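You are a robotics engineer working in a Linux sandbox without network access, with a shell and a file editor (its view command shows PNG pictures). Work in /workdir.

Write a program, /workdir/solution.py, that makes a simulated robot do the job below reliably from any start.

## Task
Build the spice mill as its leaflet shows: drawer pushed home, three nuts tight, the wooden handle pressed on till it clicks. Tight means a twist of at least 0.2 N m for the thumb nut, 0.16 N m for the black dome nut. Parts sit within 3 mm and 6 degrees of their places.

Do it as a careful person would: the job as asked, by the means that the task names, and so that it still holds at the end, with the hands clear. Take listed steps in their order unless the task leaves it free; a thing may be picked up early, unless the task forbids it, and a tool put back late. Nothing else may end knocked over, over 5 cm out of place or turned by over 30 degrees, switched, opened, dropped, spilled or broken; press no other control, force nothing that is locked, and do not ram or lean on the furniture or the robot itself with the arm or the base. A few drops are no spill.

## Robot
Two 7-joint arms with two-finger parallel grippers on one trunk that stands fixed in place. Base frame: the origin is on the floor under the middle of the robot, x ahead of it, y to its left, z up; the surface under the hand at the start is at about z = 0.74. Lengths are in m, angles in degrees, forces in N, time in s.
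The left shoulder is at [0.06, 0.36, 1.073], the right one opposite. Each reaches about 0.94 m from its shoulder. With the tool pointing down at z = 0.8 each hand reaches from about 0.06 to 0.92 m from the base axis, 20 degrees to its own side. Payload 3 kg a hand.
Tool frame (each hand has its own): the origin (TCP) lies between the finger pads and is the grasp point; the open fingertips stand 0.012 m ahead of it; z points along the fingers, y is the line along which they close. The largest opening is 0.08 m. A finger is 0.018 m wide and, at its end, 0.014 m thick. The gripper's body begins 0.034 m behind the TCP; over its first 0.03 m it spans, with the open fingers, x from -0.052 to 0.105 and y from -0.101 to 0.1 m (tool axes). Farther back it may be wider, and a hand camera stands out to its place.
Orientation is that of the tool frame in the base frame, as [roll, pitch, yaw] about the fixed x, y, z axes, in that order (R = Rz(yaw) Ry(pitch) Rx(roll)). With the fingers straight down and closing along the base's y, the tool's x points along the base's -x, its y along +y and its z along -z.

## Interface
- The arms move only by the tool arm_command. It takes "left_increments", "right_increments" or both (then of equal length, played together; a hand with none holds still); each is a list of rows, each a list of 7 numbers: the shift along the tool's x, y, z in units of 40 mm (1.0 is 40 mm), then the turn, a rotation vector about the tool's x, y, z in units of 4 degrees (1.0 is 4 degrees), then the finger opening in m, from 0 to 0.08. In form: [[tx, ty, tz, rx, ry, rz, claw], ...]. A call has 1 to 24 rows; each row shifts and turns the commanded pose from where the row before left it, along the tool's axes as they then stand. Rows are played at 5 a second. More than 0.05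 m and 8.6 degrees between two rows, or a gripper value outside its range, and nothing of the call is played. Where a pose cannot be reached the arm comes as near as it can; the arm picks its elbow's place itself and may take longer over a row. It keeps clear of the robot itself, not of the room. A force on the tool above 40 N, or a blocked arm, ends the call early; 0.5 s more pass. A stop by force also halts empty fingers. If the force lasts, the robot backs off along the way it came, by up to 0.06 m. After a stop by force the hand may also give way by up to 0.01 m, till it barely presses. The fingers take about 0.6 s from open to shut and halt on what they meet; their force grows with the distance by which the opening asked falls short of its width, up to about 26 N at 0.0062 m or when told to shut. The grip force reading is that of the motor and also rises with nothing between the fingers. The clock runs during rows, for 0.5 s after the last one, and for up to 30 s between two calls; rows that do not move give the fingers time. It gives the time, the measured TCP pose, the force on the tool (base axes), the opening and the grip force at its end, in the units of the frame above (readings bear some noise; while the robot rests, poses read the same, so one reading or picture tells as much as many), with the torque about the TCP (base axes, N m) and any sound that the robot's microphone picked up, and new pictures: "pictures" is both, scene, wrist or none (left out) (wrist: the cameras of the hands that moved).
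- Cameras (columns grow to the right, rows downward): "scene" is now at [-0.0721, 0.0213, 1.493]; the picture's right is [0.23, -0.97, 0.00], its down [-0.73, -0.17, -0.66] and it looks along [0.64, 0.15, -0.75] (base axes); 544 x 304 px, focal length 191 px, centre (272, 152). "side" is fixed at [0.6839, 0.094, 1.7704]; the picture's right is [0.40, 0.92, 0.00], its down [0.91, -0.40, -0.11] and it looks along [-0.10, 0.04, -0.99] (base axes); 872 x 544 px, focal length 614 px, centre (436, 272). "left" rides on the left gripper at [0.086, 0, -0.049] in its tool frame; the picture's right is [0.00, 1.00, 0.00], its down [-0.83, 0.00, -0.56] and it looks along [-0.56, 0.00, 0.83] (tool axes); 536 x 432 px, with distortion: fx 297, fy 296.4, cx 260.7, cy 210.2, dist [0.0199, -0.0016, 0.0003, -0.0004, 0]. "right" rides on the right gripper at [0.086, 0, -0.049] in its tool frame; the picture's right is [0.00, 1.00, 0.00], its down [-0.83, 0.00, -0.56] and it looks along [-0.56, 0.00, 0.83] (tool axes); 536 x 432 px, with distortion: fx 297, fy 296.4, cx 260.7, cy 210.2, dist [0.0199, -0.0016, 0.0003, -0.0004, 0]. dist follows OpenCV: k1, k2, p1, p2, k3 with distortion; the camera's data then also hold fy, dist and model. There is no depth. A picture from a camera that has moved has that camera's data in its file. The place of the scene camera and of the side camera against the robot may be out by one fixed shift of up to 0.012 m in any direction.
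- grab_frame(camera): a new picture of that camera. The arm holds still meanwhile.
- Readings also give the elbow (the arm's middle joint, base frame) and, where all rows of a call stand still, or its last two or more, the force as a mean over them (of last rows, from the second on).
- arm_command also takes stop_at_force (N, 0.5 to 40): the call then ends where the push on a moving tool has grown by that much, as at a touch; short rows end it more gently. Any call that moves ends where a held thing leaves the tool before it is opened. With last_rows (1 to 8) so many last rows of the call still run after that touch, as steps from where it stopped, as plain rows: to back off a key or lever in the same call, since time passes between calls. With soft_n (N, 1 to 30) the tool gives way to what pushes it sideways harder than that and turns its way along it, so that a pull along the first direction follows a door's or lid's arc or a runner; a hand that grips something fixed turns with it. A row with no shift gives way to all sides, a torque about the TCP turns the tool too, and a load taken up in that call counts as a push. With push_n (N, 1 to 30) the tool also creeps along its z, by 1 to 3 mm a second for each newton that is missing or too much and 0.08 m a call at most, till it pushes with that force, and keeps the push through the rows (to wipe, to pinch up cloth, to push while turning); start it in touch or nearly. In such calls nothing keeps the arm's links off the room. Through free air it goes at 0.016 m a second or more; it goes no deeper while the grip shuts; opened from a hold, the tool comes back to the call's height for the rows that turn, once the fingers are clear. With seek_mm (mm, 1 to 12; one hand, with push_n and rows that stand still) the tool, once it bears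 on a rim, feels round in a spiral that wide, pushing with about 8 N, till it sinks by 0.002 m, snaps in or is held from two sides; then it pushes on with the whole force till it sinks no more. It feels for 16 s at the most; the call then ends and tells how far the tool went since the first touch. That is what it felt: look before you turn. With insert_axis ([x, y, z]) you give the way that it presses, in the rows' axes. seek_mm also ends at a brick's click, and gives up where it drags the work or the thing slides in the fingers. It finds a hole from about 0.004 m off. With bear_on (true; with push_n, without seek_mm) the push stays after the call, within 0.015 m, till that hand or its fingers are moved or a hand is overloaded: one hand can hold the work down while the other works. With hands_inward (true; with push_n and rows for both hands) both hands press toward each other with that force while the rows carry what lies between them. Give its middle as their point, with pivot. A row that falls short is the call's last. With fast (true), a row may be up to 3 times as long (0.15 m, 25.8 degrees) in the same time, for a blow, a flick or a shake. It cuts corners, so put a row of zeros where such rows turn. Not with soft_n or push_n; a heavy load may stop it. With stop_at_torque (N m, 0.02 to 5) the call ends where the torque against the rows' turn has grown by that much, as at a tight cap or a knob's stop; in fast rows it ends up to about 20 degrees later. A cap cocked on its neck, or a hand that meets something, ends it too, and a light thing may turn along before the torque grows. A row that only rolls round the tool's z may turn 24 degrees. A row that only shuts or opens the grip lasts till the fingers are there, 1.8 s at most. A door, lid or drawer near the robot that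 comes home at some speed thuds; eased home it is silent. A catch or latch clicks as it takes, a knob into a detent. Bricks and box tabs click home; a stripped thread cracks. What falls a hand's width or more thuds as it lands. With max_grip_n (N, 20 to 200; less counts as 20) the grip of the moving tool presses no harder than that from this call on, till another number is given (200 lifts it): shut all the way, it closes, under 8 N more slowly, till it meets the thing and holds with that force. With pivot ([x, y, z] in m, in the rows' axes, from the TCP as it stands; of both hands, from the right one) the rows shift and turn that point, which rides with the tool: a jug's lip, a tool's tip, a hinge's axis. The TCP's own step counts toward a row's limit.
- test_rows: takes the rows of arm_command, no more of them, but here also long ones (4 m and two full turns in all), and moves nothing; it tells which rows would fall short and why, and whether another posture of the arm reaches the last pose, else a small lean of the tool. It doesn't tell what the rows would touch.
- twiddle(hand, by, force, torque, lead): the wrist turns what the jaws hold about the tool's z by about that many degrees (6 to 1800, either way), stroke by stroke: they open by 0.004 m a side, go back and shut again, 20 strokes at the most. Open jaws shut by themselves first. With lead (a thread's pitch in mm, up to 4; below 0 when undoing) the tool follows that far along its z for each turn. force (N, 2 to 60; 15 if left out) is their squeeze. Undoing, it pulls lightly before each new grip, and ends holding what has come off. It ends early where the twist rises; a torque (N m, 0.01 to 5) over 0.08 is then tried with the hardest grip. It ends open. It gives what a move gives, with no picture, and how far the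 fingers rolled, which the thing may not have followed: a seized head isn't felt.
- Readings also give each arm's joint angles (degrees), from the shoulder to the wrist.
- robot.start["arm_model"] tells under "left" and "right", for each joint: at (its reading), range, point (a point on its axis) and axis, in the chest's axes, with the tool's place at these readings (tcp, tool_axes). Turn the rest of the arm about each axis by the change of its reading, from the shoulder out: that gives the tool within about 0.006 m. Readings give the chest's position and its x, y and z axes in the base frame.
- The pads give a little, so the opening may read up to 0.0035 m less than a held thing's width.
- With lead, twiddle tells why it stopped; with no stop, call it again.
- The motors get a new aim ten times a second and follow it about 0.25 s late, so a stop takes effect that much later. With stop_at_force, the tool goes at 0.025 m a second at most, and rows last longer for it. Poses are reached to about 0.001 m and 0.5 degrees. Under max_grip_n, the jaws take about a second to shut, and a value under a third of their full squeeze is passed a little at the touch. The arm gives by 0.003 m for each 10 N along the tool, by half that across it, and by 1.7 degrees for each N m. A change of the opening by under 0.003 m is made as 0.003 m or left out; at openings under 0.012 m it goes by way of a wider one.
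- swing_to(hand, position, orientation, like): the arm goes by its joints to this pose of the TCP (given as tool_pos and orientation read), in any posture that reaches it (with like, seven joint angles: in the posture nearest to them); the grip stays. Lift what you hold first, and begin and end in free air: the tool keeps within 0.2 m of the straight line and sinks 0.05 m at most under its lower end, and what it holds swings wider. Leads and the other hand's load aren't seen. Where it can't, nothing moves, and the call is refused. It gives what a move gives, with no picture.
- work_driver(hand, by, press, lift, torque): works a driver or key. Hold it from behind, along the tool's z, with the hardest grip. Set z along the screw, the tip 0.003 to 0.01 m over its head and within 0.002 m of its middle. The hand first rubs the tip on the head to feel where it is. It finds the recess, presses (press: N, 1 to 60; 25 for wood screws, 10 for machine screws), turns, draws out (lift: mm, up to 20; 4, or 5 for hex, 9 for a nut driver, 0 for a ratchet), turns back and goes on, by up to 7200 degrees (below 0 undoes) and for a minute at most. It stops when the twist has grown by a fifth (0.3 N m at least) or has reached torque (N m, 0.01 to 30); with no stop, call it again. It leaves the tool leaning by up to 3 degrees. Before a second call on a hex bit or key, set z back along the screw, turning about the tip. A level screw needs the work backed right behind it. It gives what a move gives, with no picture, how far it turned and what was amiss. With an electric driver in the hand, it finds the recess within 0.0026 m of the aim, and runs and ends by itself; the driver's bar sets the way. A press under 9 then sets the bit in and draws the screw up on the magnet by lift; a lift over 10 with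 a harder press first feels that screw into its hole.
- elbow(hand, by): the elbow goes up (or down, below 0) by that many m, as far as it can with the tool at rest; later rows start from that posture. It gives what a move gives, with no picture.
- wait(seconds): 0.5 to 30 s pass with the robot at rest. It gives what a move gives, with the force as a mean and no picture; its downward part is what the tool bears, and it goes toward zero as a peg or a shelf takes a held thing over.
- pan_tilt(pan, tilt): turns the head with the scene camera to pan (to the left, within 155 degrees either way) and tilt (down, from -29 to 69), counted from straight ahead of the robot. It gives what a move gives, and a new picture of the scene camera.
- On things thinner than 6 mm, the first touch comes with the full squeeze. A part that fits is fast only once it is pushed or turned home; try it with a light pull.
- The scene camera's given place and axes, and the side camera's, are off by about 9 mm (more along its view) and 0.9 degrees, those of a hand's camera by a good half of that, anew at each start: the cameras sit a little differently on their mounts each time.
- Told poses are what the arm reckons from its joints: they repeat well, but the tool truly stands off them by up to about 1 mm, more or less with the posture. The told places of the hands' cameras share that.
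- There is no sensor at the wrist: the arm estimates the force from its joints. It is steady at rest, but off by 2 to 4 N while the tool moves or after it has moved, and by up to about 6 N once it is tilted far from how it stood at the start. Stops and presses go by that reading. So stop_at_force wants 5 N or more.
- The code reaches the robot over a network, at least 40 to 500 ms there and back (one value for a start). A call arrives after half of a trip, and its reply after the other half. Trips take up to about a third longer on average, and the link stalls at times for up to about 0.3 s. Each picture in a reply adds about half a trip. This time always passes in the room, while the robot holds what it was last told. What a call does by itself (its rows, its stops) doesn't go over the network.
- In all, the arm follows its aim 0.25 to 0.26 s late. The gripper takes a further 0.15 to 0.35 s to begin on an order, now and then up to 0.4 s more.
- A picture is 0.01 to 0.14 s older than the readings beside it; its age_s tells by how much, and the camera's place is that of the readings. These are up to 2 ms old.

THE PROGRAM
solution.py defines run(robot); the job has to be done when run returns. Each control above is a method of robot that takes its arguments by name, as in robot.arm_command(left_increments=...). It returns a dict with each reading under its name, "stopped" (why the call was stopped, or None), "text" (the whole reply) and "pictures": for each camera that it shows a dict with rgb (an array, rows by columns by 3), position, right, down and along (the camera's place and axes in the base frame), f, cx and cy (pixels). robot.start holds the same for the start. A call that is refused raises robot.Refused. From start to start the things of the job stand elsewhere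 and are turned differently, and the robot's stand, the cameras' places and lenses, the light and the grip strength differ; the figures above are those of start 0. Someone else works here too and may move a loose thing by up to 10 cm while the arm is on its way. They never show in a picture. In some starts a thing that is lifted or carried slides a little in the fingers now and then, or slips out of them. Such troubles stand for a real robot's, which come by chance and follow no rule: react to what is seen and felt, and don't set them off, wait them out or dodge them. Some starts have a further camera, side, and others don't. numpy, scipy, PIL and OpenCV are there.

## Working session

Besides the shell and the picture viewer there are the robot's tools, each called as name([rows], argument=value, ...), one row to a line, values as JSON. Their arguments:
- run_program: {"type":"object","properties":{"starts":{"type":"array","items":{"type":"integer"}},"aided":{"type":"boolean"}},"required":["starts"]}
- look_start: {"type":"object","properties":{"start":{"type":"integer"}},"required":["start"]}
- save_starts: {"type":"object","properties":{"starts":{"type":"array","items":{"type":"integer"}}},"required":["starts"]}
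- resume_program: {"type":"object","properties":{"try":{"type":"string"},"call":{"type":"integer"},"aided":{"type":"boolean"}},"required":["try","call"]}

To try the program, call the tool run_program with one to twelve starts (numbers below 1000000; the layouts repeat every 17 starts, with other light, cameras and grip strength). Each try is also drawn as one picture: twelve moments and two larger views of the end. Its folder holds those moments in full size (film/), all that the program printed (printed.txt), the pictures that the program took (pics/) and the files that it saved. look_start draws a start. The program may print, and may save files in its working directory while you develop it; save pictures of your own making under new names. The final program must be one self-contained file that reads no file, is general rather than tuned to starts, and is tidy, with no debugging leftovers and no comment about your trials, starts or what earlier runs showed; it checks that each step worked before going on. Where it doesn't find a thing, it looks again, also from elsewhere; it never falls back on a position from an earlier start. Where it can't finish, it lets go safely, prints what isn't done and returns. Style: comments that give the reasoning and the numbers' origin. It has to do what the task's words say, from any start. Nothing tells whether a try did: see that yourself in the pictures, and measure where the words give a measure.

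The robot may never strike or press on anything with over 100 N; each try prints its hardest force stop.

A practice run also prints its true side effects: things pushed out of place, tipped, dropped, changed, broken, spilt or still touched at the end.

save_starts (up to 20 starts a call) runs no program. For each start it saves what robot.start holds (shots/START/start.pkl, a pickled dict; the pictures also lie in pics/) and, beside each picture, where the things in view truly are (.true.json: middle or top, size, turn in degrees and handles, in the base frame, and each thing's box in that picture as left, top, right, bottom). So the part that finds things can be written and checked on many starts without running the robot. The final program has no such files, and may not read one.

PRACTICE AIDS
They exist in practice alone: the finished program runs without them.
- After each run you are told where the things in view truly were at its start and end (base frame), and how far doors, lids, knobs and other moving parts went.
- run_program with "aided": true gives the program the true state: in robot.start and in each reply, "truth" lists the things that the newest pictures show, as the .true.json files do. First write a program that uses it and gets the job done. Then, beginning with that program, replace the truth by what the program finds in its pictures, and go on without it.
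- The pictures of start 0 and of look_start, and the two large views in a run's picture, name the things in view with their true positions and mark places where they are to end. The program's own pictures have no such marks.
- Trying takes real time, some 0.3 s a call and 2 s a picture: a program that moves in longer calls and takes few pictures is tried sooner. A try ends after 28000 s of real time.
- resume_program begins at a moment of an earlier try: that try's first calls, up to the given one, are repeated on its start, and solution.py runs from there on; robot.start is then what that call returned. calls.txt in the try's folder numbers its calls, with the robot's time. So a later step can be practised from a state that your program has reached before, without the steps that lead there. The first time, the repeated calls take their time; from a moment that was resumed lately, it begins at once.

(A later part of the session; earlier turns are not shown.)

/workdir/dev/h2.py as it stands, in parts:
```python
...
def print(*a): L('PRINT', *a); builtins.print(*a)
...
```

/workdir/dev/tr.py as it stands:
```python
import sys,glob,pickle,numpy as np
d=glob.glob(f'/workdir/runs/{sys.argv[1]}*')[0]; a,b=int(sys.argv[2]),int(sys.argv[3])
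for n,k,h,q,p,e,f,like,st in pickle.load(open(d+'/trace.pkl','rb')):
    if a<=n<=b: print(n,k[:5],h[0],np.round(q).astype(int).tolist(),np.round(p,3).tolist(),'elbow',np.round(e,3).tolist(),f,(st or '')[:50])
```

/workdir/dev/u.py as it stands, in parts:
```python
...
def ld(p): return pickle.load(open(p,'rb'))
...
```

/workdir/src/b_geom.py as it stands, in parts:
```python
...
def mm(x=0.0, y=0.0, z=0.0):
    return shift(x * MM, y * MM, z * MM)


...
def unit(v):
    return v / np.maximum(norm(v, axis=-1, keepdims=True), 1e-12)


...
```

```bash
cd /workdir && sed -n '/slipped out/,$p' runs/046_start34/log.txt | sed -n '/== .* nut/,$p' | tail -32 | cut -c1-200; echo ------36; sed -n '/== .* collar/,$p' runs/046_start36/log.txt | cut -c1-200; echo ------40; sed -n '/== .* handle/,$p' runs/046_start40/log.txt | cut -c1-200 | awk '/feel short/{printf "%s ", $4; next}{print}'; echo -----44; grep -B7 -A12 "crank failed" runs/046_start44/log.txt | cut -c1-200; grep "passed its" runs/046*/log.txt | cut -c1-170
```

```text
   #277 measure nutx1 1v edge 0.75 col 0.17 ok err [-1.3, -1.2, -1.0] tilt 0/0
   inspect nut [-0.4, 0.1, -0.8]
== #277 t=656 nut
   #280 measure nutx1 1v edge 0.72 col 0.86 ok err [-0.1, 0.1, 0.5] tilt 0/0
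  #284 took nut left lean 0 width 25.7 cost 0.1
    #285 swing_to left [1.6, -1.0, 1.7] stopped (left hand): the held thing left the tool; the commanded pose is now the measured one  
PRINT Attempt 1 at the nut failed: the nut slipped out of the fingers.
   #332 measure casex7 5v edge 0.55 col 0.61 ok err [-0.7, -0.5, -0.7] yaw 0.5 tilt 0/0
  #332 survey missing [] [0.553 0.103] -90
== #332 t=723 nut
  #339 examined nut err [0.5, -0.8, 0.5] tilt 0/180 heading 0
   #342 measure nutx1 1v edge 0.47 col 0.63 ok err [1.6, 4.7, 0.5] tilt 0/180
  #346 took nut left lean 21 width 25.7 cost 0.7
   #349 measure casex7 1v edge 0.55 col 0.40 ok err [-0.3, -0.7, -0.2] yaw 0.3 tilt 0/0
   #349 in hand [-0.3, 0.0, 2.5] [0.0, 0.1, 0.0] ev 0.21 err [6.1, 0.5, -2.8] tilt 0/179
    #351 feel short 4.7
    #354 feel short 4.7
    #357 feel short 4.5
   #360 measure casex8 1v edge 0.49 col 0.32 ok err [-0.8, -1.2, -0.5] yaw 0.4 tilt 0/0
   #360 measure nutx1 1v edge 0.06 col 0.04 NO err [-0.2, 125.8, 5.6] tilt 0/0
PRINT Attempt 2 at the nut failed: the nut does not show on the mill.
   #406 measure casex8 5v edge 0.59 col 0.51 ok err [-0.9, -1.0, -0.5] yaw 0.5 tilt 0/0
  #406 survey missing [] [0.553 0.103] -91
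== #406 t=842 nut
  #419 examined nut err [-1.5, -1.4, -2.5] tilt 43/59 heading 130
PRINT Attempt 3 at the nut failed: no hand can get at the nut.
   #466 measure casex7 5v edge 0.57 col 0.61 ok err [-0.8, -1.0, -0.5] yaw 0.6 tilt 0/0
  #466 survey missing [] [0.553 0.103] -90
== #466 t=942 nut
  #481 examined nut err [0.2, -1.7, -2.5] tilt 43/59 heading 144
PRINT Attempt 4 at the nut failed: no hand can get at the nut.
PRINT Not done: nut, washer, collar, crank, dome, handle 482 calls, t=996, cpu 244
------36
== #210 t=713 collar
   #212 measure collarx1 1v edge 0.83 col 0.85 ok err [-1.5, -0.3, -0.2] tilt 0/0
  #216 took collar left lean 0 width 23.7 cost 0.1
   #218 measure casex9 1v edge 0.61 col 0.61 ok err [-0.6, -0.6, -0.6] yaw -0.9 tilt 0/0
   #218 in hand [-0.4, -0.3, 0.5] [-0.0, -0.9, -0.0] ev 0.55 err [-0.1, 0.4, -1.0] tilt 1/0
   #223 measure casex10 1v edge 0.60 col 0.60 ok err [-0.7, -0.8, -1.0] yaw -0.9 tilt 0/0
   #223 measure collarx1 1v edge 0.71 col 0.81 ok err [0.0, -0.5, -1.6] tilt 0/0
   inspect collar [-0.4, -0.2, -0.4]
== #223 t=740 crank
  #231 examined crank err [1.2, -0.3, -1.0] yaw -0.3 tilt 11/11 heading -105
   #234 measure crankx1 1v edge 0.86 col 0.87 ok err [1.8, 0.5, -1.3] yaw 0.1 tilt 10/11
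  #238 took crank right lean 10 width 23.7 cost 0.3
   #241 measure casex10 1v edge 0.64 col 0.67 ok err [0.6, 0.2, -1.0] yaw -0.5 tilt 0/0
   #241 in hand [0.4, 0.1, -0.5] [-0.4, -0.8, 0.4] ev 0.63 err [1.3, 0.2, -1.5] yaw 0.3 tilt 1/1
    #244 feel short 8.5
    #246 feel short 8.9
    #250 feel short 9.6
    #252 feel short 9.1
    #256 feel short 9.8
    #258 feel short 9.8
    #262 feel short 9.9
    #264 feel short 9.6
    #268 feel short 8.6
    #270 feel short 5.8
   #274 measure casex11 1v edge 0.61 col 0.69 ok err [0.2, 0.5, -0.3] yaw 0.8 tilt 0/0
   #274 measure crankx1 1v edge 0.86 col 0.90 ok err [1.1, 0.0, 2.0] yaw 0.2 tilt 1/4
   inspect crank [-0.0, -0.5, 1.0]
   #275 measure casex11 1v edge 0.68 col 0.69 ok err [0.3, 0.6, -0.3] yaw 0.6 tilt 0/0
   #275 measure crankx1 1v edge 0.86 col 0.90 ok err [1.1, -0.1, 1.9] yaw 0.2 tilt 1/4
   crank 30.6 d-s -28 s-c 4 c-m 31
== #275 t=862 dome
   #279 measure domex1 1v edge 0.65 col 0.79 ok err [-0.9, 0.4, 0.0] tilt 0/0
  #283 took dome left lean 50 width 25.0 cost 1.7
   #287 measure casex11 1v edge 0.63 col 0.60 ok err [-0.1, -0.4, -1.1] yaw -0.7 tilt 0/0
   #287 in hand [2.0, -0.3, -0.5] [0.0, -0.3, 0.0] ev 0.58 err [0.9, 0.2, 1.1] tilt 0/0
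    #289 feel short 4.7
   #292 measure casex12 1v edge 0.56 col 0.54 ok err [0.1, -0.1, -0.8] yaw -0.5 tilt 0/0
   #292 measure domex1 1v edge 0.87 col 0.84 ok err [1.3, 0.0, 0.5] tilt 0/0
   inspect dome [-0.1, 0.3, 7.3]
   #293 measure casex12 1v edge 0.56 col 0.54 ok err [0.1, -0.1, -0.9] yaw -0.4 tilt 0/0
   #293 measure crankx1 1v edge 0.63 col 0.89 ok err [0.4, -0.1, -2.2] yaw 0.3 tilt 5/7
   crank 35.7 d-s -157 s-c 0 c-m 35
PRINT Attempt 1 at the dome failed: no hand has room to get there.
   #340 measure casex12 5v edge 0.62 col 0.61 ok err [-0.1, -0.4, -0.9] yaw -0.4 tilt 0/0
  #340 survey missing [] [0.48  0.229] -69
== #340 t=948 dome
PRINT Attempt 2 at the dome failed: no hand has room to get there.
   #386 measure casex12 5v edge 0.61 col 0.58 ok err [-0.6, -0.6, -0.9] yaw -0.2 tilt 0/0
  #386 survey missing [] [0.479 0.228] -69
== #386 t=1007 dome
PRINT Attempt 3 at the dome failed: no hand has room to get there.
   #432 measure casex12 5v edge 0.60 col 0.60 ok err [-0.0, -0.5, -0.9] yaw -0.4 tilt 0/0
  #432 survey missing [] [0.48  0.229] -69
== #432 t=1072 dome
PRINT Attempt 4 at the dome failed: no hand has room to get there.
PRINT Not done: dome, handle 433 calls, t=1086, cpu 151
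------40
== #409 t=1485 handle
   #413 measure casex12 1v edge 0.59 col 0.54 ok err [0.3, -0.5, -0.2] yaw -0.3 tilt 0/0
   #413 measure crankx1 1v edge 0.61 col 0.79 ok err [1.1, -0.9, -0.5] yaw 0.3 tilt 2/1
   crank -24.5 d-s -141 s-c -2 c-m -25
   #420 measure casex12 1v edge 0.58 col 0.58 ok err [0.1, -0.5, -0.7] yaw -0.4 tilt 0/0
   #420 measure crankx1 1v edge 0.60 col 0.78 ok err [0.9, -0.8, -0.8] yaw -0.5 tilt 1/1
   crank -0.1 d-s -142 s-c -2 c-m 0
   #423 measure handlex1 1v edge 0.80 col 0.64 ok err [0.2, -0.2, -0.3] tilt 78/78
  #427 took handle left lean 12 width 26.6 cost 1.0
   #431 measure casex12 1v edge 0.57 col 0.79 ok err [1.6, 1.0, 0.1] yaw -0.4 tilt 0/0
   #431 in hand [0.0, -0.2, -0.5] [0.0, -0.4, 0.0] ev 0.21 err [0.4, -0.0, -0.4] tilt 1/2
14.1 14.3 14.1 13.9 14.1 14.2 14.2 14.5 14.1 14.0 14.1 14.0 14.2 14.0 14.2 14.1 14.0 14.1 14.0 13.8 14.0 13.9 14.0 14.1 14.1 14.0 13.9 13.9 13.8 13.7     #524 arm_command left [3.3, -0.2, -0.4] None thud 
   #528 measure casex13 1v edge 0.46 col 0.47 ok err [0.4, -0.4, 0.4] yaw -0.5 tilt 0/0
   #528 measure crankx2 1v edge 0.45 col 0.47 ok err [-0.6, -2.5, -2.1] yaw -2.3 tilt 6/1
   crank -6.9 d-s -141 s-c -2 c-m -5
   #529 measure casex13 1v edge 0.52 col 0.48 ok err [0.5, -0.3, 0.3] yaw -0.4 tilt 0/0
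   #529 measure handlex1 1v edge 0.19 col 0.09 NO err [-210.2, -74.8, 135.8] tilt 6/78
PRINT Attempt 1 at the handle failed: the handle does not show on the mill.
   #576 measure casex13 5v edge 0.55 col 0.52 ok err [0.1, -0.4, 0.3] yaw -0.3 tilt 0/0
  #576 survey missing [] [0.54  0.105] -59
== #576 t=1773 handle
   #580 measure casex12 1v edge 0.55 col 0.54 ok err [0.3, -0.7, -0.6] yaw -0.5 tilt 0/0
   #580 measure crankx1 1v edge 0.68 col 0.63 ok err [0.0, -1.3, -0.3] yaw 0.2 tilt 1/1
   crank -4.3 d-s -141 s-c -2 c-m -5
   #587 measure casex12 1v edge 0.59 col 0.55 ok err [0.1, -0.7, -0.8] yaw -0.5 tilt 0/0
   #587 measure crankx1 1v edge 0.63 col 0.63 ok err [0.3, -0.9, -1.4] yaw 0.4 tilt 0/1
   crank -4.1 d-s -141 s-c 2 c-m -5
   #589 measure casex12 1v edge 0.65 col 0.63 ok err [0.4, -0.7, -0.6] yaw -0.6 tilt 0/0
   #589 measure crankx1 1v edge 0.65 col 0.67 ok err [0.4, -1.0, -1.9] yaw 0.4 tilt 1/1
   crank -4.0 d-s -141 s-c 2 c-m -5
   #596 measure casex12 1v edge 0.57 col 0.55 ok err [0.2, -0.7, -0.7] yaw -0.5 tilt 0/0
   #596 measure crankx1 1v edge 0.64 col 0.66 ok err [0.6, -2.0, -2.0] yaw 0.3 tilt 1/1
   crank -4.2 d-s -141 s-c 6 c-m -5
   #598 measure casex12 1v edge 0.65 col 0.62 ok err [0.4, -0.9, -0.4] yaw -0.5 tilt 0/0
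   #598 measure crankx1 1v edge 0.64 col 0.69 ok err [0.8, -2.1, -1.5] yaw 0.3 tilt 1/1
   crank -4.2 d-s -141 s-c 6 c-m -5
   #605 measure casex12 1v edge 0.59 col 0.59 ok err [-0.1, -0.8, -0.4] yaw -0.7 tilt 0/0
   #605 measure crankx1 1v edge 0.63 col 0.65 ok err [0.9, -1.3, -1.5] yaw -0.0 tilt 1/1
   crank -1.3 d-s -142 s-c 8 c-m -2
  #613 examined handle err [0.8, 0.4, -0.3] tilt 78/78 heading 101
   #616 measure handlex1 1v edge 0.65 col 0.69 ok err [0.5, 0.2, -0.3] tilt 78/78
    #619 arm_command left [0.8, 2.4, 0.4] stopped in row 1 (left hand): the force on the tool passed its limit at 40 N (the readings are from after the   
  #620 took handle left lean 5 width 35.9 cost 1.5
   #626 measure handlex1 1v edge 0.80 col 0.68 ok err [0.0, -1.0, 0.7] tilt 78/78
  #626 set down
  #636 examined handle err [-0.3, -0.4, 0.7] tilt 78/78 heading -92
   #639 measure handlex1 1v edge 0.73 col 0.56 ok err [-0.1, -1.2, 0.7] tilt 78/78
  #643 took handle left lean 26 width 26.8 cost 1.0
   #647 measure casex12 1v edge 0.45 col 0.41 ok err [-0.2, 0.0, -0.3] yaw 0.2 tilt 0/0
   #647 in hand [-0.2, -0.2, -0.2] [0.1, 0.1, -0.0] ev 0.15 err [0.6, 0.3, -0.4] tilt 1/2
12.8 12.7 12.8 12.6 12.5    #669 measure casex13 1v edge 0.55 col 0.59 ok err [-0.2, -0.1, -0.5] yaw -0.5 tilt 0/0
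   #669 measure crankx2 1v edge 0.65 col 0.76 ok err [0.6, -0.6, 1.2] yaw 0.2 tilt 1/1
   crank -0.2 d-s -141 s-c 3 c-m -1
   #670 measure casex13 1v edge 0.59 col 0.61 ok err [0.0, -0.1, -0.4] yaw -0.6 tilt 0/0
   #670 measure handlex1 1v edge 0.67 col 0.70 ok err [1.1, -0.8, 1.0] tilt 1/1
   inspect handle [0.0, 0.1, 2.2]
    #673 arm_command left [-4.9, 4.6, 27.3] None snap 
   #679 measure casex13 1v edge 0.58 col 0.56 ok err [-0.4, 0.7, -1.5] yaw -0.2 tilt 0/0
   #679 measure crankx2 1v edge 0.71 col 0.70 ok err [0.2, 0.5, -1.8] yaw 0.3 tilt 2/1
   crank -0.5 d-s -141 s-c 1 c-m -1
PRINT The mill is built. 680 calls, t=2021, cpu 242
-----44
    #331 feel short 3.4
   #334 measure casex10 1v edge 0.55 col 0.48 ok err [0.0, 1.5, -2.0] yaw 0.0 tilt 0/0
   #334 measure collarx1 1v edge 0.70 col 0.80 ok err [-1.3, 1.5, -1.2] tilt 0/0
   inspect collar [0.2, -0.2, 1.0]
== #334 t=872 crank
  #343 examined crank err [-0.9, 0.8, -1.1] yaw 0.0 tilt 39/39 heading -82
   #346 measure crankx1 1v edge 0.82 col 0.86 ok err [-2.1, 0.8, -1.5] yaw 0.4 tilt 37/39
PRINT Attempt 1 at the crank failed: the fingers closed to 0.0 mm, which is not the crank's width.
   #399 measure casex10 5v edge 0.52 col 0.53 ok err [-0.5, 0.9, -2.0] yaw -0.0 tilt 0/0
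  #399 survey missing [] [0.571 0.197] -136
== #399 t=991 crank
  #405 examined crank err [-1.3, 0.8, 0.0] yaw -0.1 tilt 0/0 heading -108
   #408 measure crankx1 1v edge 0.81 col 0.83 ok err [-1.2, 0.4, 0.0] yaw -0.2 tilt 0/0
  #412 took crank right lean 15 width 23.5 cost 2.7
   #416 measure casex10 1v edge 0.61 col 0.70 ok err [-0.6, 1.3, -0.9] yaw -0.2 tilt 0/0
   #416 in hand [0.3, 0.3, 0.2] [0.2, -0.0, 0.1] ev 0.63 err [-0.8, 0.7, -1.5] yaw -0.3 tilt 0/0
    #419 feel short 1.8
   #423 measure casex11 1v edge 0.52 col 0.66 ok err [-0.7, 1.0, -0.8] yaw 0.1 tilt 0/0
   #423 measure crankx1 1v edge 0.83 col 0.83 ok err [-0.9, -0.1, -0.5] yaw -0.1 tilt 3/4
   inspect crank [-0.7, -0.0, 0.4]
runs/046_start40/log.txt:    #619 arm_command left [0.8, 2.4, 0.4] stopped in row 1 (left hand): the force on the tool passed its limit at 40 N (the readings are from aft
runs/046_start44/log.txt:    #54 arm_command left [-4.9, 1.3, 0.6] stopped in row 1 (left hand): the force on the tool passed its limit at 40 N (the readings are from aft
```

```bash
cd /workdir/dev && cat w1.py | head -40; python3 - <<'E'
import pickle,glob,numpy as np
print('first twiddle: j7 start -> end, elbow y')
mx=[]
for f in sorted(glob.glob('/workdir/runs/04[456]_start*/trace.pkl')):
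    T=pickle.load(open(f,'rb')); out=[]
    for a,b in zip(T,T[1:]):
        if b[1]=='twiddle' and a[1]!='twiddle': out.append(f"{b[2][0]} {a[3][6]:.0f}>{b[3][6]:.0f} {b[5][1]-a[5][1]:+.2f} |")
    o=sorted([x for x in T if x[1]!='twiddle' and x[2]=='left'],key=lambda x:-x[5][1])[0]
    print(f.split('/')[3][4:],*out,'  max other',o[0],o[1][:5],round(o[5][1],3),round(o[3][6]),np.round(o[4],2))
E
python3 tr.py 046_start44 51 58 | cut -c1-200; python3 tr.py 046_start40 617 620 | cut -c1-200
```

```text
# overlay single-view fits of a run:  python w1.py RUN [call numbers]
exec(open('/workdir/dev/lib.py').read())
def load_run(run):
    run=glob.glob(f'/workdir/runs/{run}*')[0] if not run.startswith('/') else run
    pics=[f for f in sorted(glob.glob(run+'/pics/*.png'),key=lambda f:int(os.path.basename(f).split('_')[0])) if not os.path.basename(f).startswith('000')]
    grabs=[int(l.split()[0]) for l in open(run+'/calls.txt') if 'grab_frame' in l]
    st=ld(sorted(glob.glob(run+'/state*.pkl'))[0]); out=[]
    for e in ld(run+'/views.pkl'):
        n,side,P,things,T0=e[:5]; x=e[5] if len(e)>5 else {}
        a=FA(side); a.mount,a.cast=st['arms'][side=='right'][:2]; a.opening=x.get('opening',.066)
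        v=View(pic(pics[len(pics)-len(grabs)+grabs.index(n)]),a)
        out.append((n,v,[Thing(KINDS[k],T) for k,T in things],[Thing(KINDS[k],T) for k,T in x.get('others',[])],T0))
    return out
def whole(v,things,others,gain=1.3):
    im=np.clip(v.rgb*gain,0,255).astype(np.uint8); im[v.clear==0]//=2
    o=Outline(things,v,others)
    for p in v.project(o.points): cv2.circle(im,tuple(np.round(p*16).astype(int)),10,(0,255,255),-1,shift=4)
    return im
def parts_of(thing,v,others=()):
    o=Outline([thing],v,others); e=o.support(np.eye(4)[None])[0]/(o.weights.sum()+30)
    p,c=skin_toward(thing,v.eye); s=v.shows(p)&~hidden(p,v.eye,[thing,*others]); col=sample(v.colour,v.project(p[s])[None])[0]; out=f'edge {e:.2f}'
    for n in set(c[s]): k=list(COLOURS)[n]; x=col[c[s]==n]; out+=f' | {k} n{len(x)} like {likeness(x,*COLOURS[k]).mean():.2f} med {np.median(x,0).round(2).tolist()}'
    return out
if __name__=='__main__':
    R=load_run(sys.argv[1]); want=[int(a) for a in sys.argv[2:]]; ims=[]
    for n,v,things,others,T0 in R:
        if n in want or not want:
            print(n,things[0].name,parts_of(things[0],v,others+things[1:])); im=whole(v,things,others); cv2.putText(im,f'{n} {things[0].name}',(5,20),0,.6,(255,255,255),2); ims.append(im)
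    while len(ims)%3: ims.append(ims[0]*0)
    cv2.imwrite('/workdir/pics/w1.png',np.vstack([np.hstack(ims[i:i+3]) for i in range(0,len(ims),3)])[...,::-1])
first twiddle: j7 start -> end, elbow y
start18 l 31>-134 +0.06 | l -73>-205 +0.07 | r 12>119 +0.08 |   max other 212 arm_c 0.38 -47 [0.81 0.39 0.75]
start20 l 93>-76 +0.04 | l -41>-202 +0.08 | l -31>-182 +0.04 |   max other 187 arm_c 0.412 -41 [0.79 0.49 0.76]
start24 l 85>-84 +0.05 | l -74>-197 +0.08 | l 14>-153 +0.07 |   max other 243 arm_c 0.411 62 [0.76 0.5  0.76]
start26 l 6>-158 +0.07 | l -5>-173 +0.05 | l 64>-108 +0.04 |   max other 322 arm_c 0.384 50 [0.57 0.43 0.76]
start28   max other 133 swing 0.373 57 [0.7  0.38 1.05]
start22 r 3>102 +0.01 | l 72>-96 +0.04 | l 18>-147 +0.05 |   max other 282 arm_c 0.406 63 [0.41 0.47 0.76]
start25 l 12>-166 +0.01 | l 86>-96 -0.00 | l -9>-190 +0.00 |   max other 195 arm_c 0.376 76 [0.75 0.48 0.76]
start28 l -147>-209 +0.09 | l -128>-188 +0.00 | l 33>-145 +0.01 |   max other 159 arm_c 0.44 -86 [0.82 0.48 0.83]
start29 r 9>118 +0.06 | l -45>-209 +0.05 | r 4>105 +0.00 |   max other 105 swing 0.374 57 [0.7  0.38 1.05]
start30 l 7>-169 +0.01 | l 21>-143 +0.05 | r 12>102 +0.00 |   max other 118 arm_c 0.407 80 [0.54 0.5  0.78]
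start31 l 56>-111 +0.06 | l 43>-124 +0.07 | l 23>-143 +0.06 |   max other 185 arm_c 0.409 -56 [0.72 0.37 0.84]
start33 l -24>-188 +0.08 | l -8>-209 +0.09 | l -159>-210 +0.09 |   max other 353 arm_c 0.432 -210 [0.6  0.3  0.87]
start34 l -115>-203 +0.09 |   max other 282 arm_c 0.389 -58 [0.47 0.43 0.76]
start36 r 4>117 +0.03 | l -0>-178 -0.00 |   max other 278 swing 0.442 69 [0.85 0.46 0.81]
start38 l 18>-145 +0.06 | l 64>-106 +0.04 | l 5>-164 +0.04 |   max other 238 arm_c 0.39 65 [0.72 0.45 0.76]
start40 l 64>-103 +0.06 | r -5>116 +0.03 | l -55>-186 +0.04 |   max other 181 arm_c 0.4 72 [0.5  0.47 0.76]
start44 l -79>-209 +0.09 | l -63>-207 +0.08 | l -183>-189 +0.02 |   max other 199 swing 0.433 -69 [0.65 0.47 0.84]
52 arm_c l [15, 23, 3, 128, -2, 29, -30] [0.577, 0.185, 0.83] elbow [0.251, 0.303, 1.332] [0.8, 0.3, 1.6] 
53 arm_c l [16, 26, 3, 128, -3, 27, -30] [0.577, 0.185, 0.81] elbow [0.262, 0.299, 1.322] [0.1, -0.2, 0.9] 
54 arm_c l [16, 26, 3, 128, -3, 27, -30] [0.576, 0.185, 0.81] elbow [0.262, 0.299, 1.323] [-4.9, 1.3, 0.6] stopped in row 1 (left hand): the force on the too
55 arm_c l [7, 25, 10, 129, -10, 26, -66] [0.571, 0.195, 0.81] elbow [0.264, 0.321, 1.325] [-4.4, 0.8, -3.4] 
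56 arm_c l [7, 25, 10, 129, -10, 26, -66] [0.571, 0.195, 0.81] elbow [0.264, 0.321, 1.325] [0.2, -0.7, 0.6] 
57 arm_c l [5, 15, 13, 130, -6, 36, -68] [0.57, 0.195, 0.885] elbow [0.217, 0.328, 1.358] [0.5, 0.3, 0.0] 
617 arm_c l [20, 58, 0, 70, -4, 49, 28] [0.781, 0.1, 0.796] elbow [0.353, 0.251, 1.169] [0.5, 1.1, 0.6] 
618 arm_c l [20, 64, 0, 66, -4, 47, 28] [0.783, 0.101, 0.755] elbow [0.36, 0.249, 1.138] [-0.7, 0.8, -0.1] 
619 arm_c l [20, 64, 0, 66, -4, 47, 28] [0.783, 0.102, 0.755] elbow [0.36, 0.249, 1.139] [0.8, 2.4, 0.4] stopped in row 1 (left hand): the force on the too
620 arm_c l [20, 61, 0, 67, -4, 48, 28] [0.783, 0.101, 0.776] elbow [0.357, 0.25, 1.153] [1.6, -0.1, -0.8] 
```

```bash
cd /workdir/dev && python3 w1.py 046_start40 420 431 528 647 2>&1 | cut -c1-200; python3 tr.py 046_start40 428 436 | cut -c1-150; python3 tr.py 046_start40 517 526 | cut -c1-150
```

```text
420 case edge 0.57 | walnut n166 like 0.63 med [-0.9200000166893005, 0.07000000029802322, 0.07000000029802322] | black n26 like 0.89 med [-1.2899999618530273, -0.1899999976158142, 0.36000001430511475]
420 crank edge 0.60 | steel n8 like 0.45 med [-0.3499999940395355, -0.009999999776482582, 0.11999999731779099] | red n105 like 0.95 med [-0.8600000143051147, 1.0499999523162842, 0.1599999964237213]
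431 case edge 0.23 | steel n1 like 0.88 med [-0.3199999928474426, -0.07999999821186066, 0.10999999940395355]
431 handle edge 0.57 | wood n48 like 0.39 med [-0.6800000071525574, 0.05000000074505806, -0.1599999964237213]
431 crank edge 0.72 | steel n8 like 0.82 med [-0.029999999329447746, -0.03999999910593033, 0.20000000298023224] | red n16 like 0.84 med [-1.2799999713897705, 0.8700000047683716, 0.1899999976158142]
528 case edge 0.54 | walnut n166 like 0.33 med [-1.3600000143051147, 0.10000000149011612, 0.07000000029802322] | black n39 like 0.40 med [-2.200000047683716, -0.11999999731779099, 0.30000001192092896]
528 crank edge 0.65 | red n86 like 0.88 med [-0.9399999976158142, 0.9300000071525574, 0.20999999344348907]
647 case edge 0.48 | walnut n38 like 0.15 med [-0.6000000238418579, -0.03999999910593033, 0.18000000715255737] | steel n5 like 0.51 med [-0.3700000047683716, -0.05999999865889549, 0.05000000074505806]
647 handle edge 0.52 | wood n49 like 0.31 med [-0.800000011920929, 0.05000000074505806, -0.14000000059604645]
647 crank edge 0.72 | steel n8 like 0.67 med [-0.46000000834465027, -0.05000000074505806, 0.20999999344348907] | red n23 like 0.68 med [-1.5099999904632568, 0.7300000190734863, 0.18000000715255737]
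428 arm_c l [9, 31, 5, 120, -30, 26, -92] [0.631, 0.218, 0.802] elbow [0.29, 0.316, 1.301] [0.8, 2.0, -0.7] 
429 swing l [1, 46, 24, 72, 34, 107, -127] [0.584, 0.034, 1.013] elbow [0.34, 0.323, 1.236] [2.2, -1.5, -1.0] 
430 swing l [5, 52, 18, 73, 34, 103, -133] [0.584, 0.033, 0.933] elbow [0.353, 0.309, 1.208] [3.0, -0.8, 0.3] 
432 arm_c l [5, 51, 18, 74, 34, 101, -133] [0.586, 0.036, 0.926] elbow [0.352, 0.309, 1.211] [3.5, -0.5, -1.4] 
433 arm_c l [5, 52, 18, 74, 34, 101, -134] [0.587, 0.036, 0.918] elbow [0.354, 0.309, 1.206] [1.8, -0.3, 1.2] stopped in row 7 (left hand): the force 
434 arm_c l [5, 52, 18, 74, 34, 101, -134] [0.586, 0.036, 0.92] elbow [0.353, 0.309, 1.207] [2.1, -2.6, -0.1] 
435 arm_c l [5, 51, 18, 74, 34, 100, -134] [0.587, 0.035, 0.92] elbow [0.353, 0.308, 1.209] [1.4, -1.4, 0.4] 
436 arm_c l [5, 52, 18, 74, 33, 100, -134] [0.587, 0.035, 0.918] elbow [0.353, 0.308, 1.207] [1.4, -1.0, 0.9] stopped in row 5 (left hand): the force 
517 arm_c l [3, 53, 21, 74, 32, 100, -132] [0.587, 0.032, 0.917] elbow [0.356, 0.314, 1.203] [4.2, -1.7, 0.6] stopped in row 4 (left hand): the force 
518 arm_c l [3, 52, 21, 74, 32, 100, -132] [0.587, 0.033, 0.92] elbow [0.356, 0.314, 1.204] [3.3, -0.9, -0.4] 
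519 arm_c l [3, 53, 21, 74, 32, 100, -132] [0.589, 0.033, 0.92] elbow [0.356, 0.314, 1.204] [2.3, 0.5, -0.9] 
520 arm_c l [3, 53, 21, 73, 32, 99, -132] [0.589, 0.033, 0.917] elbow [0.356, 0.314, 1.202] [1.8, 0.1, 1.1] stopped in row 4 (left hand): the force on
521 arm_c l [3, 53, 21, 73, 32, 100, -132] [0.589, 0.033, 0.92] elbow [0.356, 0.315, 1.203] [0.8, -0.3, -0.2] 
522 arm_c l [3, 53, 21, 72, 31, 100, -132] [0.591, 0.033, 0.92] elbow [0.357, 0.314, 1.2] [2.1, -0.8, -0.9] 
523 arm_c l [3, 55, 21, 72, 31, 99, -133] [0.591, 0.033, 0.903] elbow [0.361, 0.313, 1.192] [3.4, -0.6, -0.2] 
524 arm_c l [3, 55, 21, 72, 31, 99, -133] [0.591, 0.033, 0.903] elbow [0.36, 0.313, 1.192] [3.3, -0.2, -0.4] 
525 arm_c l [3, 66, 22, 47, 29, 113, -127] [0.648, 0.068, 0.934] elbow [0.378, 0.313, 1.13] [2.1, -2.6, -0.4] 
526 swing l [24, 16, 9, 108, -4, 56, -128] [0.584, 0.033, 1.0] elbow [0.207, 0.281, 1.354] [1.9, 1.1, 0.4] 
```

View /workdir/pics/w1.png

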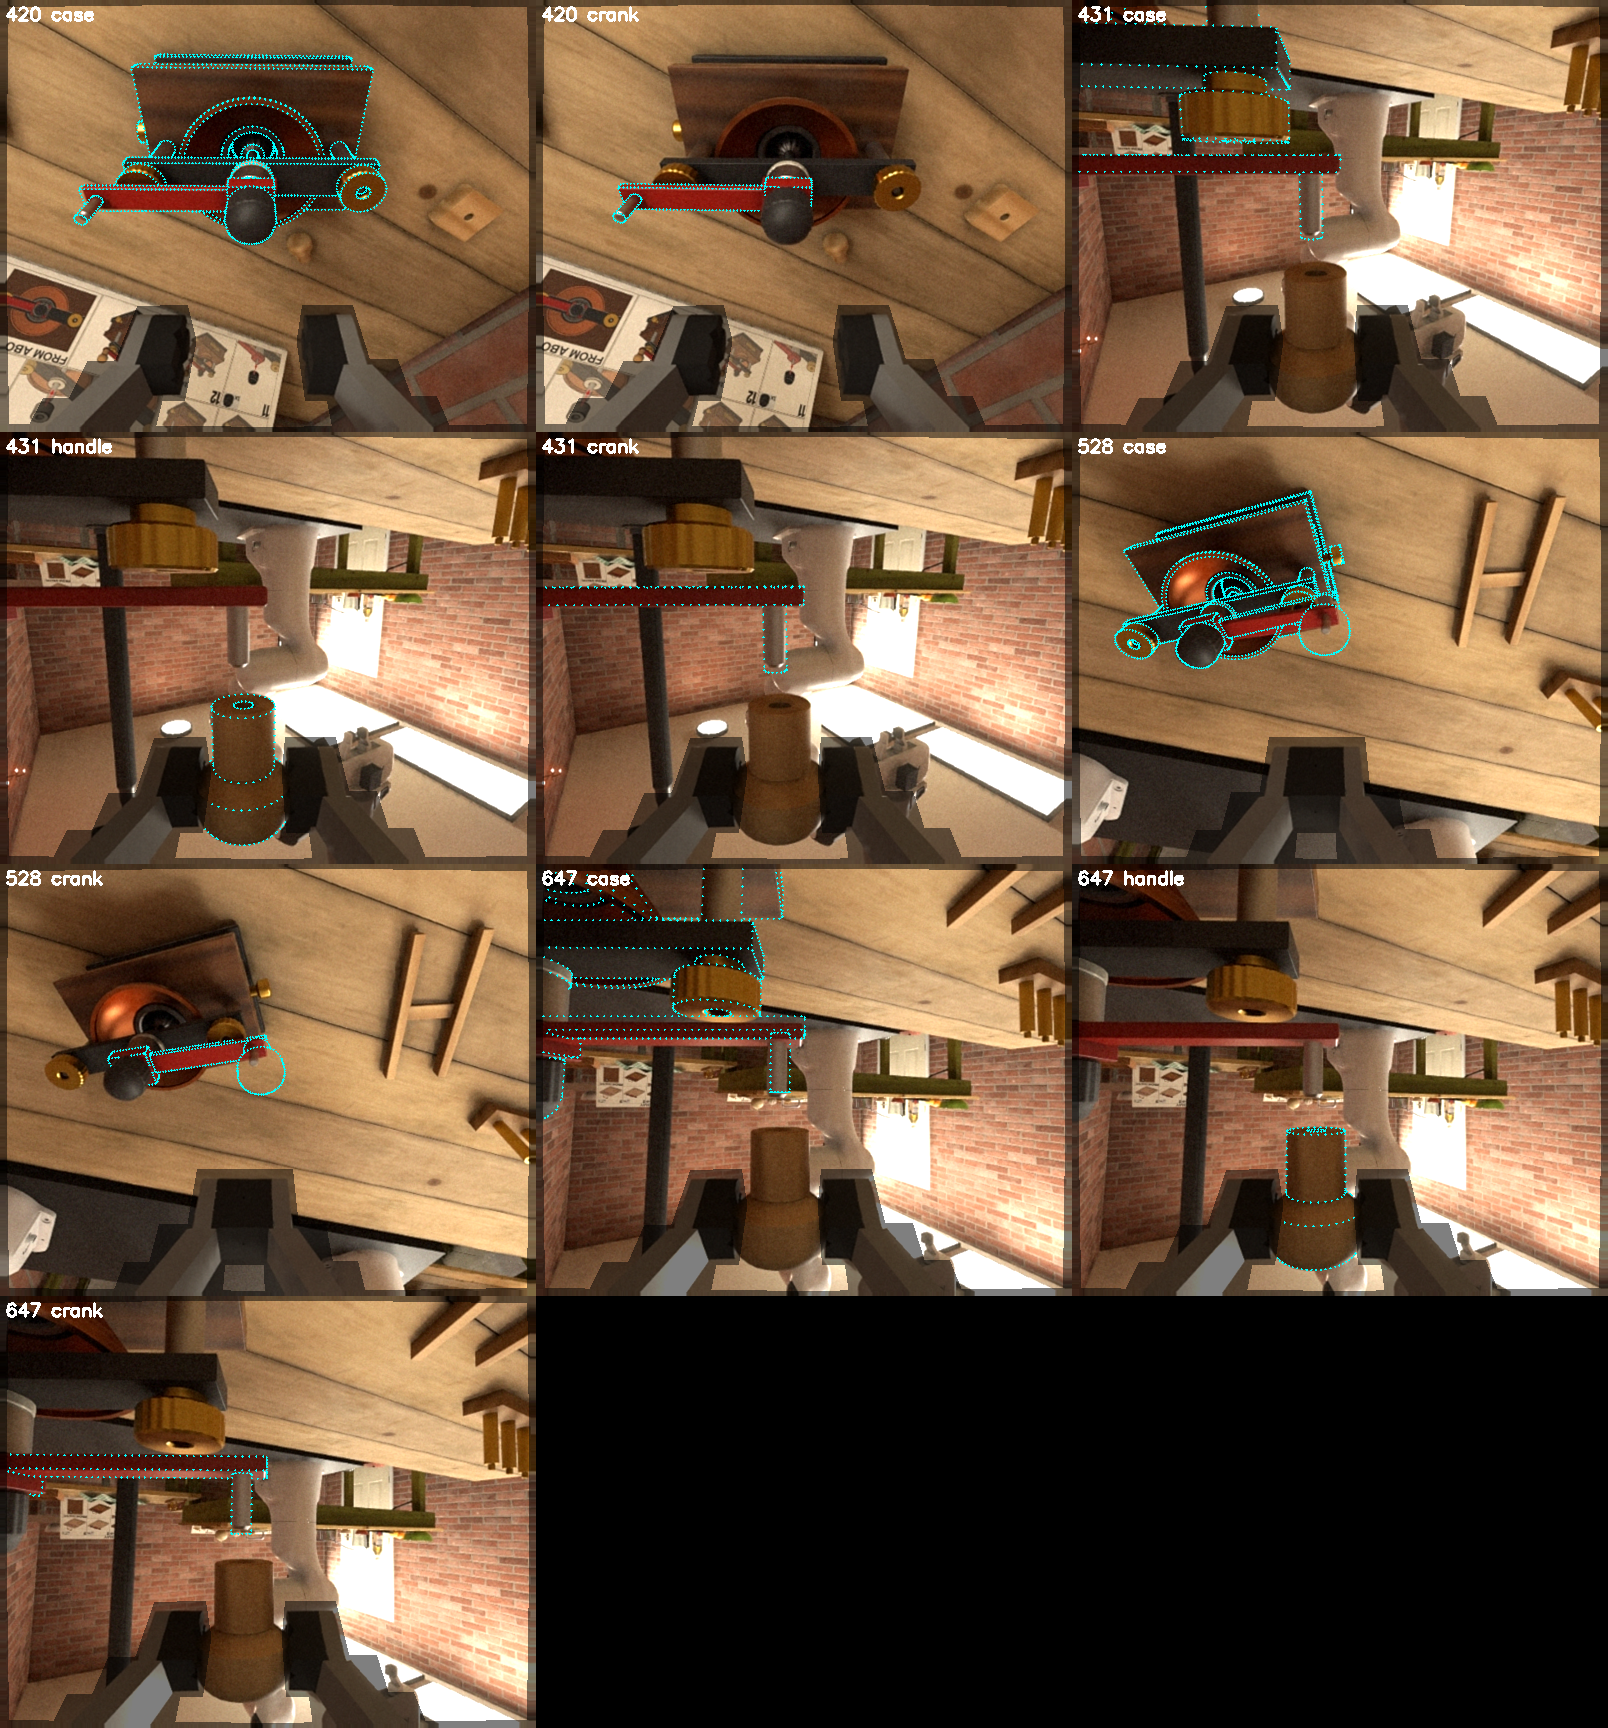

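```bash
cd /workdir/dev && cat > hd.py <<'E'
exec(open('lib.py').read())
import re
for d in sorted(glob.glob('/workdir/runs/04[4-9]_start*')):
    if not os.path.exists(d+'/views.pkl'): continue
    V=ld(d+'/views.pkl'); T={x[0]:x for x in ld(d+'/trace.pkl')}
    for k,e in enumerate(V):
        n,side,P,things,T0=e[:5]
        if len(things)==1 and things[0][0]=='handle' and things[0][1][2,3]>0.85 and V[k+1][3][0][0]=='crank' and V[k+1][0]==n:
            mill,crank=V[k-1],V[k+1]
            pin=lambda C:(C@mm(83.5,0,22))[:3,3]
            prior=[x for x in V[:k-1] if x[3][0][0]=='crank' and x[3][0][1][2,3]>.85][-1]
            hover=T[max(m for m in T if m<n)]; seq=[T[m] for m in sorted(T) if m>n]
            ok=next(x for x in seq if x[4][2]<hover[4][2]-0.024); tries=(ok[0]-n-2)//3
            sight=unit((pin(crank[3][0][1])-P[:3,3])*[1,1,0]); lat=np.cross([0,0,1],sight); f=lambda v:f'{v@sight*1e3:5.1f},{v@lat*1e3:5.1f}'
            mouth=things[0][1][:3,3]; mouth0=T0[:3,3]; moved=np.array(ok[4])-hover[4]; true=mouth+moved
            print(d[-7:],side[0],prior[1][0],'tries',tries,'| top-true',f(pin(prior[3][0][1])-true),'| mill-true',f(pin(crank[4])-true),'| crank-true',f(pin(crank[3][0][1])-true),'| inhand',f(mouth-mouth0),'| elev',round(np.degrees(np.arcsin(unit(P[:3,3]-pin(crank[3][0][1]))[2]))),'az',round(np.degrees(np.arccos(sight@crank[3][0][1][:3,0]))))
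E
python3 hd.py
```

```text
start18 r r tries 0 | top-true  -0.1, -0.3 | mill-true   0.2, -0.1 | crank-true  -0.2, -0.2 | inhand   0.3, -0.2 | elev 79 az 117
start20 l l tries 6 | top-true   3.3,  0.0 | mill-true  -1.2,  0.9 | crank-true  -0.7,  0.2 | inhand  -0.8,  0.1 | elev -1 az 73
start24 r l tries 0 | top-true  -2.1, -0.7 | mill-true  -2.5, -0.8 | crank-true  -0.8,  0.0 | inhand   0.4,  0.2 | elev 82 az 127
start26 l l tries 0 | top-true   0.5,  0.8 | mill-true  -0.2,  0.3 | crank-true  -0.8, -0.4 | inhand  -0.2,  0.4 | elev 76 az 149
start22 l l tries 14 | top-true   2.8,  2.1 | mill-true  -0.7,  2.2 | crank-true  -1.8,  1.5 | inhand  -0.2, -0.4 | elev -2 az 91
start25 r l tries 14 | top-true   2.7,  3.6 | mill-true  -0.1,  2.1 | crank-true  -2.6,  1.0 | inhand   0.4, -0.2 | elev -12 az 107
start28 r l tries 3 | top-true  -1.6, -4.0 | mill-true  -3.3, -3.1 | crank-true  -3.3, -1.2 | inhand   0.5, -0.4 | elev -33 az 167
start29 r r tries 0 | top-true   0.3, -0.3 | mill-true  -0.3, -0.4 | crank-true  -0.4, -0.2 | inhand  -0.1,  0.1 | elev 80 az 99
start30 l r tries 0 | top-true   1.3, -0.8 | mill-true   1.7,  0.3 | crank-true   1.6,  0.1 | inhand   0.2, -0.2 | elev -1 az 137
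start31 r l tries 4 | top-true  -0.7,  2.2 | mill-true  -2.3,  2.1 | crank-true  -1.7,  2.3 | inhand  -0.4, -0.2 | elev -5 az 146
start38 l r tries 1 | top-true   2.9,  2.0 | mill-true   0.9,  0.0 | crank-true   0.7,  0.1 | inhand   0.3, -0.6 | elev 12 az 43
start40 l l tries 30 | top-true   6.1, -3.5 | mill-true   4.1, -4.2 | crank-true   2.7, -4.3 | inhand  -0.1, -0.2 | elev -16 az 94
start40 l l tries 5 | top-true   2.6,  3.3 | mill-true   1.0,  2.4 | crank-true  -0.6,  1.6 | inhand   0.1, -0.3 | elev -2 az 95
start44 l l tries 0 | top-true  -1.2,  3.1 | mill-true  -0.4,  2.2 | crank-true   0.7,  1.0 | inhand  -0.6,  0.0 | elev 17 az 47
```

```bash
cd /workdir/dev && cat sim.py | head -90; cat simall.sh
```

```text
# kinematics-only dry run of the Builder:  python sim.py [-v] starts...
ONLY='abcdefghij'
exec(open('lib.py').read())
VERB='-v' in sys.argv
class Fake:
    Refused=KeyError
    def __init__(s,k):
        s.start=start(k%17); s.R=dict(s.start); s.R['stopped']=None; s.K={h:Arm(s,h) for h in('left','right')}; s.T={h:s.K[h].tool for h in s.K}; s.hold={h:0 for h in s.K}; s.log=[]; s.swings=0; s.high=0
    def put(s,h,T,q=None):
        K=s.K[h]; old=np.array(s.R[h+'_joint angles'])
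        if q is None: q=K.follow(old,T)
        if not np.isfinite(q).all():
            if not s.log or s.log[-1]!='edge': s.log.append('edge')
            q=old
        s.T[h]=T; s.R=dict(s.R); s.R[h+'_joint angles']=list(q); s.R[h+'_tool_pos']=list(T[:3,3]); s.R[h+'_orientation']=list(Rotation.from_matrix(T[:3,:3]).as_euler('xyz',degrees=True)); s.R['stopped']=None; s.R['heard']=None
    def swing_to(s,hand,position,orientation,like):
        s.swings+=1; s.put(hand,pose(position,Rotation.from_euler('xyz',orientation,degrees=True).as_matrix()),np.array(like)); return s.R
    def arm_command(s,**k):
        h='left' if 'left_increments' in k else 'right'; T=s.T[h]
        for r in k[h+'_increments']:
            assert norm(r[:3])*.04<=.05 and norm(r[3:6])*4<=8.6,r
            T=T@twist(np.r_[np.array(r[:3])*.04,np.radians(r[3:6])*4]); q=np.array(s.R[h+'_joint angles']); q[6]+=s.K[h].signs[6]*r[5]*4
            s.put(h,T,q if norm(r[:5])<.01 and abs(q[6]+45)<160 else None)
        c=r[6]; w=s.hold[h]
        s.R[h+'_gripper_width']=(min(c,-w) if w<0 else max(c,w))
        s.waited=getattr(s,'waited',0)+1
        if s.waited>15:
            for x in s.K: s.R[x+'_mean force']=[50,30*(-1)**s.waited,0]
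        if 'push_n' in k: s.R['heard']='snap'
        if 'stop_at_torque' in k: s.R['stopped']='torque'
        return s.R
    def twiddle(s,hand,by,**k): s.put(hand,mm(z=-by/360)@s.T[hand]); s.R['fingers rolled']=by; s.R['stopped']='the twist rose'; return s.R
    def wait(s,seconds):
        for h in s.K: s.R[h+'_mean force']=[0,0,0]
        s.waited=0; return s.R
def why(P,p,goals,back,wig):
    R=P.relief(p); out=f'top{int(R.clears(skin_toward(p, p.middle + [0, 0, 9])[0], 0, -4))}'
    n=np.zeros(6,int)
    for g in p.kind.grasps:
        for T in p.pose@p.kind.turns@g.pose:
            path=np.array([T,T@mm(z=-25),T@mm(z=-50),T@HOVER]); ti=R.clears(apply(path,finger_points(g.opening)).reshape(-1,3),2,.3); pa=R.clears(apply(path,PALM_POINTS).reshape(-1,3),4,2.5)
            n[0]+=1; n[1]+=ti; n[2]+=pa; n[3]+=ti and pa
            if ti and pa:
                n[4]+=any(len(a.postures(T)) and len(a.postures(T@HOVER)) for a in P.arms); n[5]+=any(bool(R.way(a,[T@HOVER,T],g.opening)) for a in P.arms)
    return f'{p.pose[:3,3].round(3)} {out} all/tips/palm/both/ik/way {n} seat {sum(bool(P.to_goal(R,a,goals,g,back,wig)) for g in p.kind.grasps for a in P.arms)}'
def fit(*a,**k): pass
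import types; Arm.look=lambda s: types.SimpleNamespace(eye=np.zeros(3))
class Dry(Builder):
    def survey(s):
        if s.mill:
            if len([t for t in s.others() if t.name=='nut'])<2 and not any(c.middle[2]>TABLE+.014 for c in s.loose('crank')):
                s.things+=[Thing(KINDS['nut'],shift(*t['centre'][:2],TABLE)) for t in truth(S) if t['name']=='thumb nut' and all(norm(n.middle[:2]-t['centre'][:2])>.02 for n in NUTS)]
            return
        T,s.table,s.scenery=LAYOUT; s.mill,s.things=T[:1],T[1:]
    def measure(s,*a,**k): return True
    def examine(s,part):
        global evidence
        T=part.pose; evidence=lambda *a:0; g=s.glance; n=[]; s.glance=lambda t:n.extend(g(t)) or []; super().examine(part); part.pose=T; del s.glance
        if len(n)<3: F.log.append(f'exam {part.name} {len(n)}')
    def take(s,part,grasp,way):
        F.hold[way.arm.side]=0; g=Arm.grip
        def grip(a,o):
            if o==0: F.hold[a.side]=grasp.width-MM
            return g(a,o)
        Arm.grip=grip
        try: r=super().take(part,grasp,way)
        finally: Arm.grip=g
        if VERB or way.cost>5: F.log.append(f'{part.name}:{r.side[0]}{tilt_of(r.tool@DOWN):.0f}/{way.cost:.1f}')
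        return r
    def fetch(s,step):
        try: return super().fetch(step)
        except Trouble:
            if s.loose(step.kind.name) and not s.failures: F.log.append(why(s,s.loose(step.kind.name)[0],*s.goals(step),step.swivel))
            raise
    def let_go(s,arm): F.hold[arm.side]=0; Hands.let_go(arm)
    def set_down(s,arm,places): p=arm.load; super().set_down(arm,places); F.log.append(f'ASIDE {p.name} {p.pose[:2,3].round(2)}')
    def move_case(s,*a):
        F.hold={h:-.015 for h in F.hold}; T=s.case
        try: super().move_case(*a)
        finally: F.hold={h:0 for h in F.hold}
        if s.case is not T: F.log.append(f'case {T[:2,3].round(2)} {yaw_of(T):.0f} -> {s.case[:2,3].round(2)} {yaw_of(s.case):.0f}')
    def aim_crank(s,step=None):
        F.log.append(f'az{s.crank_heading:.0f}'); F.hold={h:.0245 for h in F.hold}
        try: super().aim_crank(step)
        finally: F.hold={h:0 for h in F.hold}
_route=Relief.route
def route(s,arm,*a):
    r=_route(s,arm,*a)
    if not r: F.log.append('NOWAY'); return r
    if len(r[1])>2: F.log.append(f'via{len(r[1])-2}')
#!/bin/sh
cd /workdir/dev; export OMP_NUM_THREADS=1 OPENBLAS_NUM_THREADS=1; python sim.py 0 1 2 3 4 5 6 7 8 > /tmp/a.txt 2>&1 & python sim.py 9 10 11 12 13 14 15 16 > /tmp/b.txt 2>&1; wait; cat /tmp/a.txt /tmp/b.txt
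```

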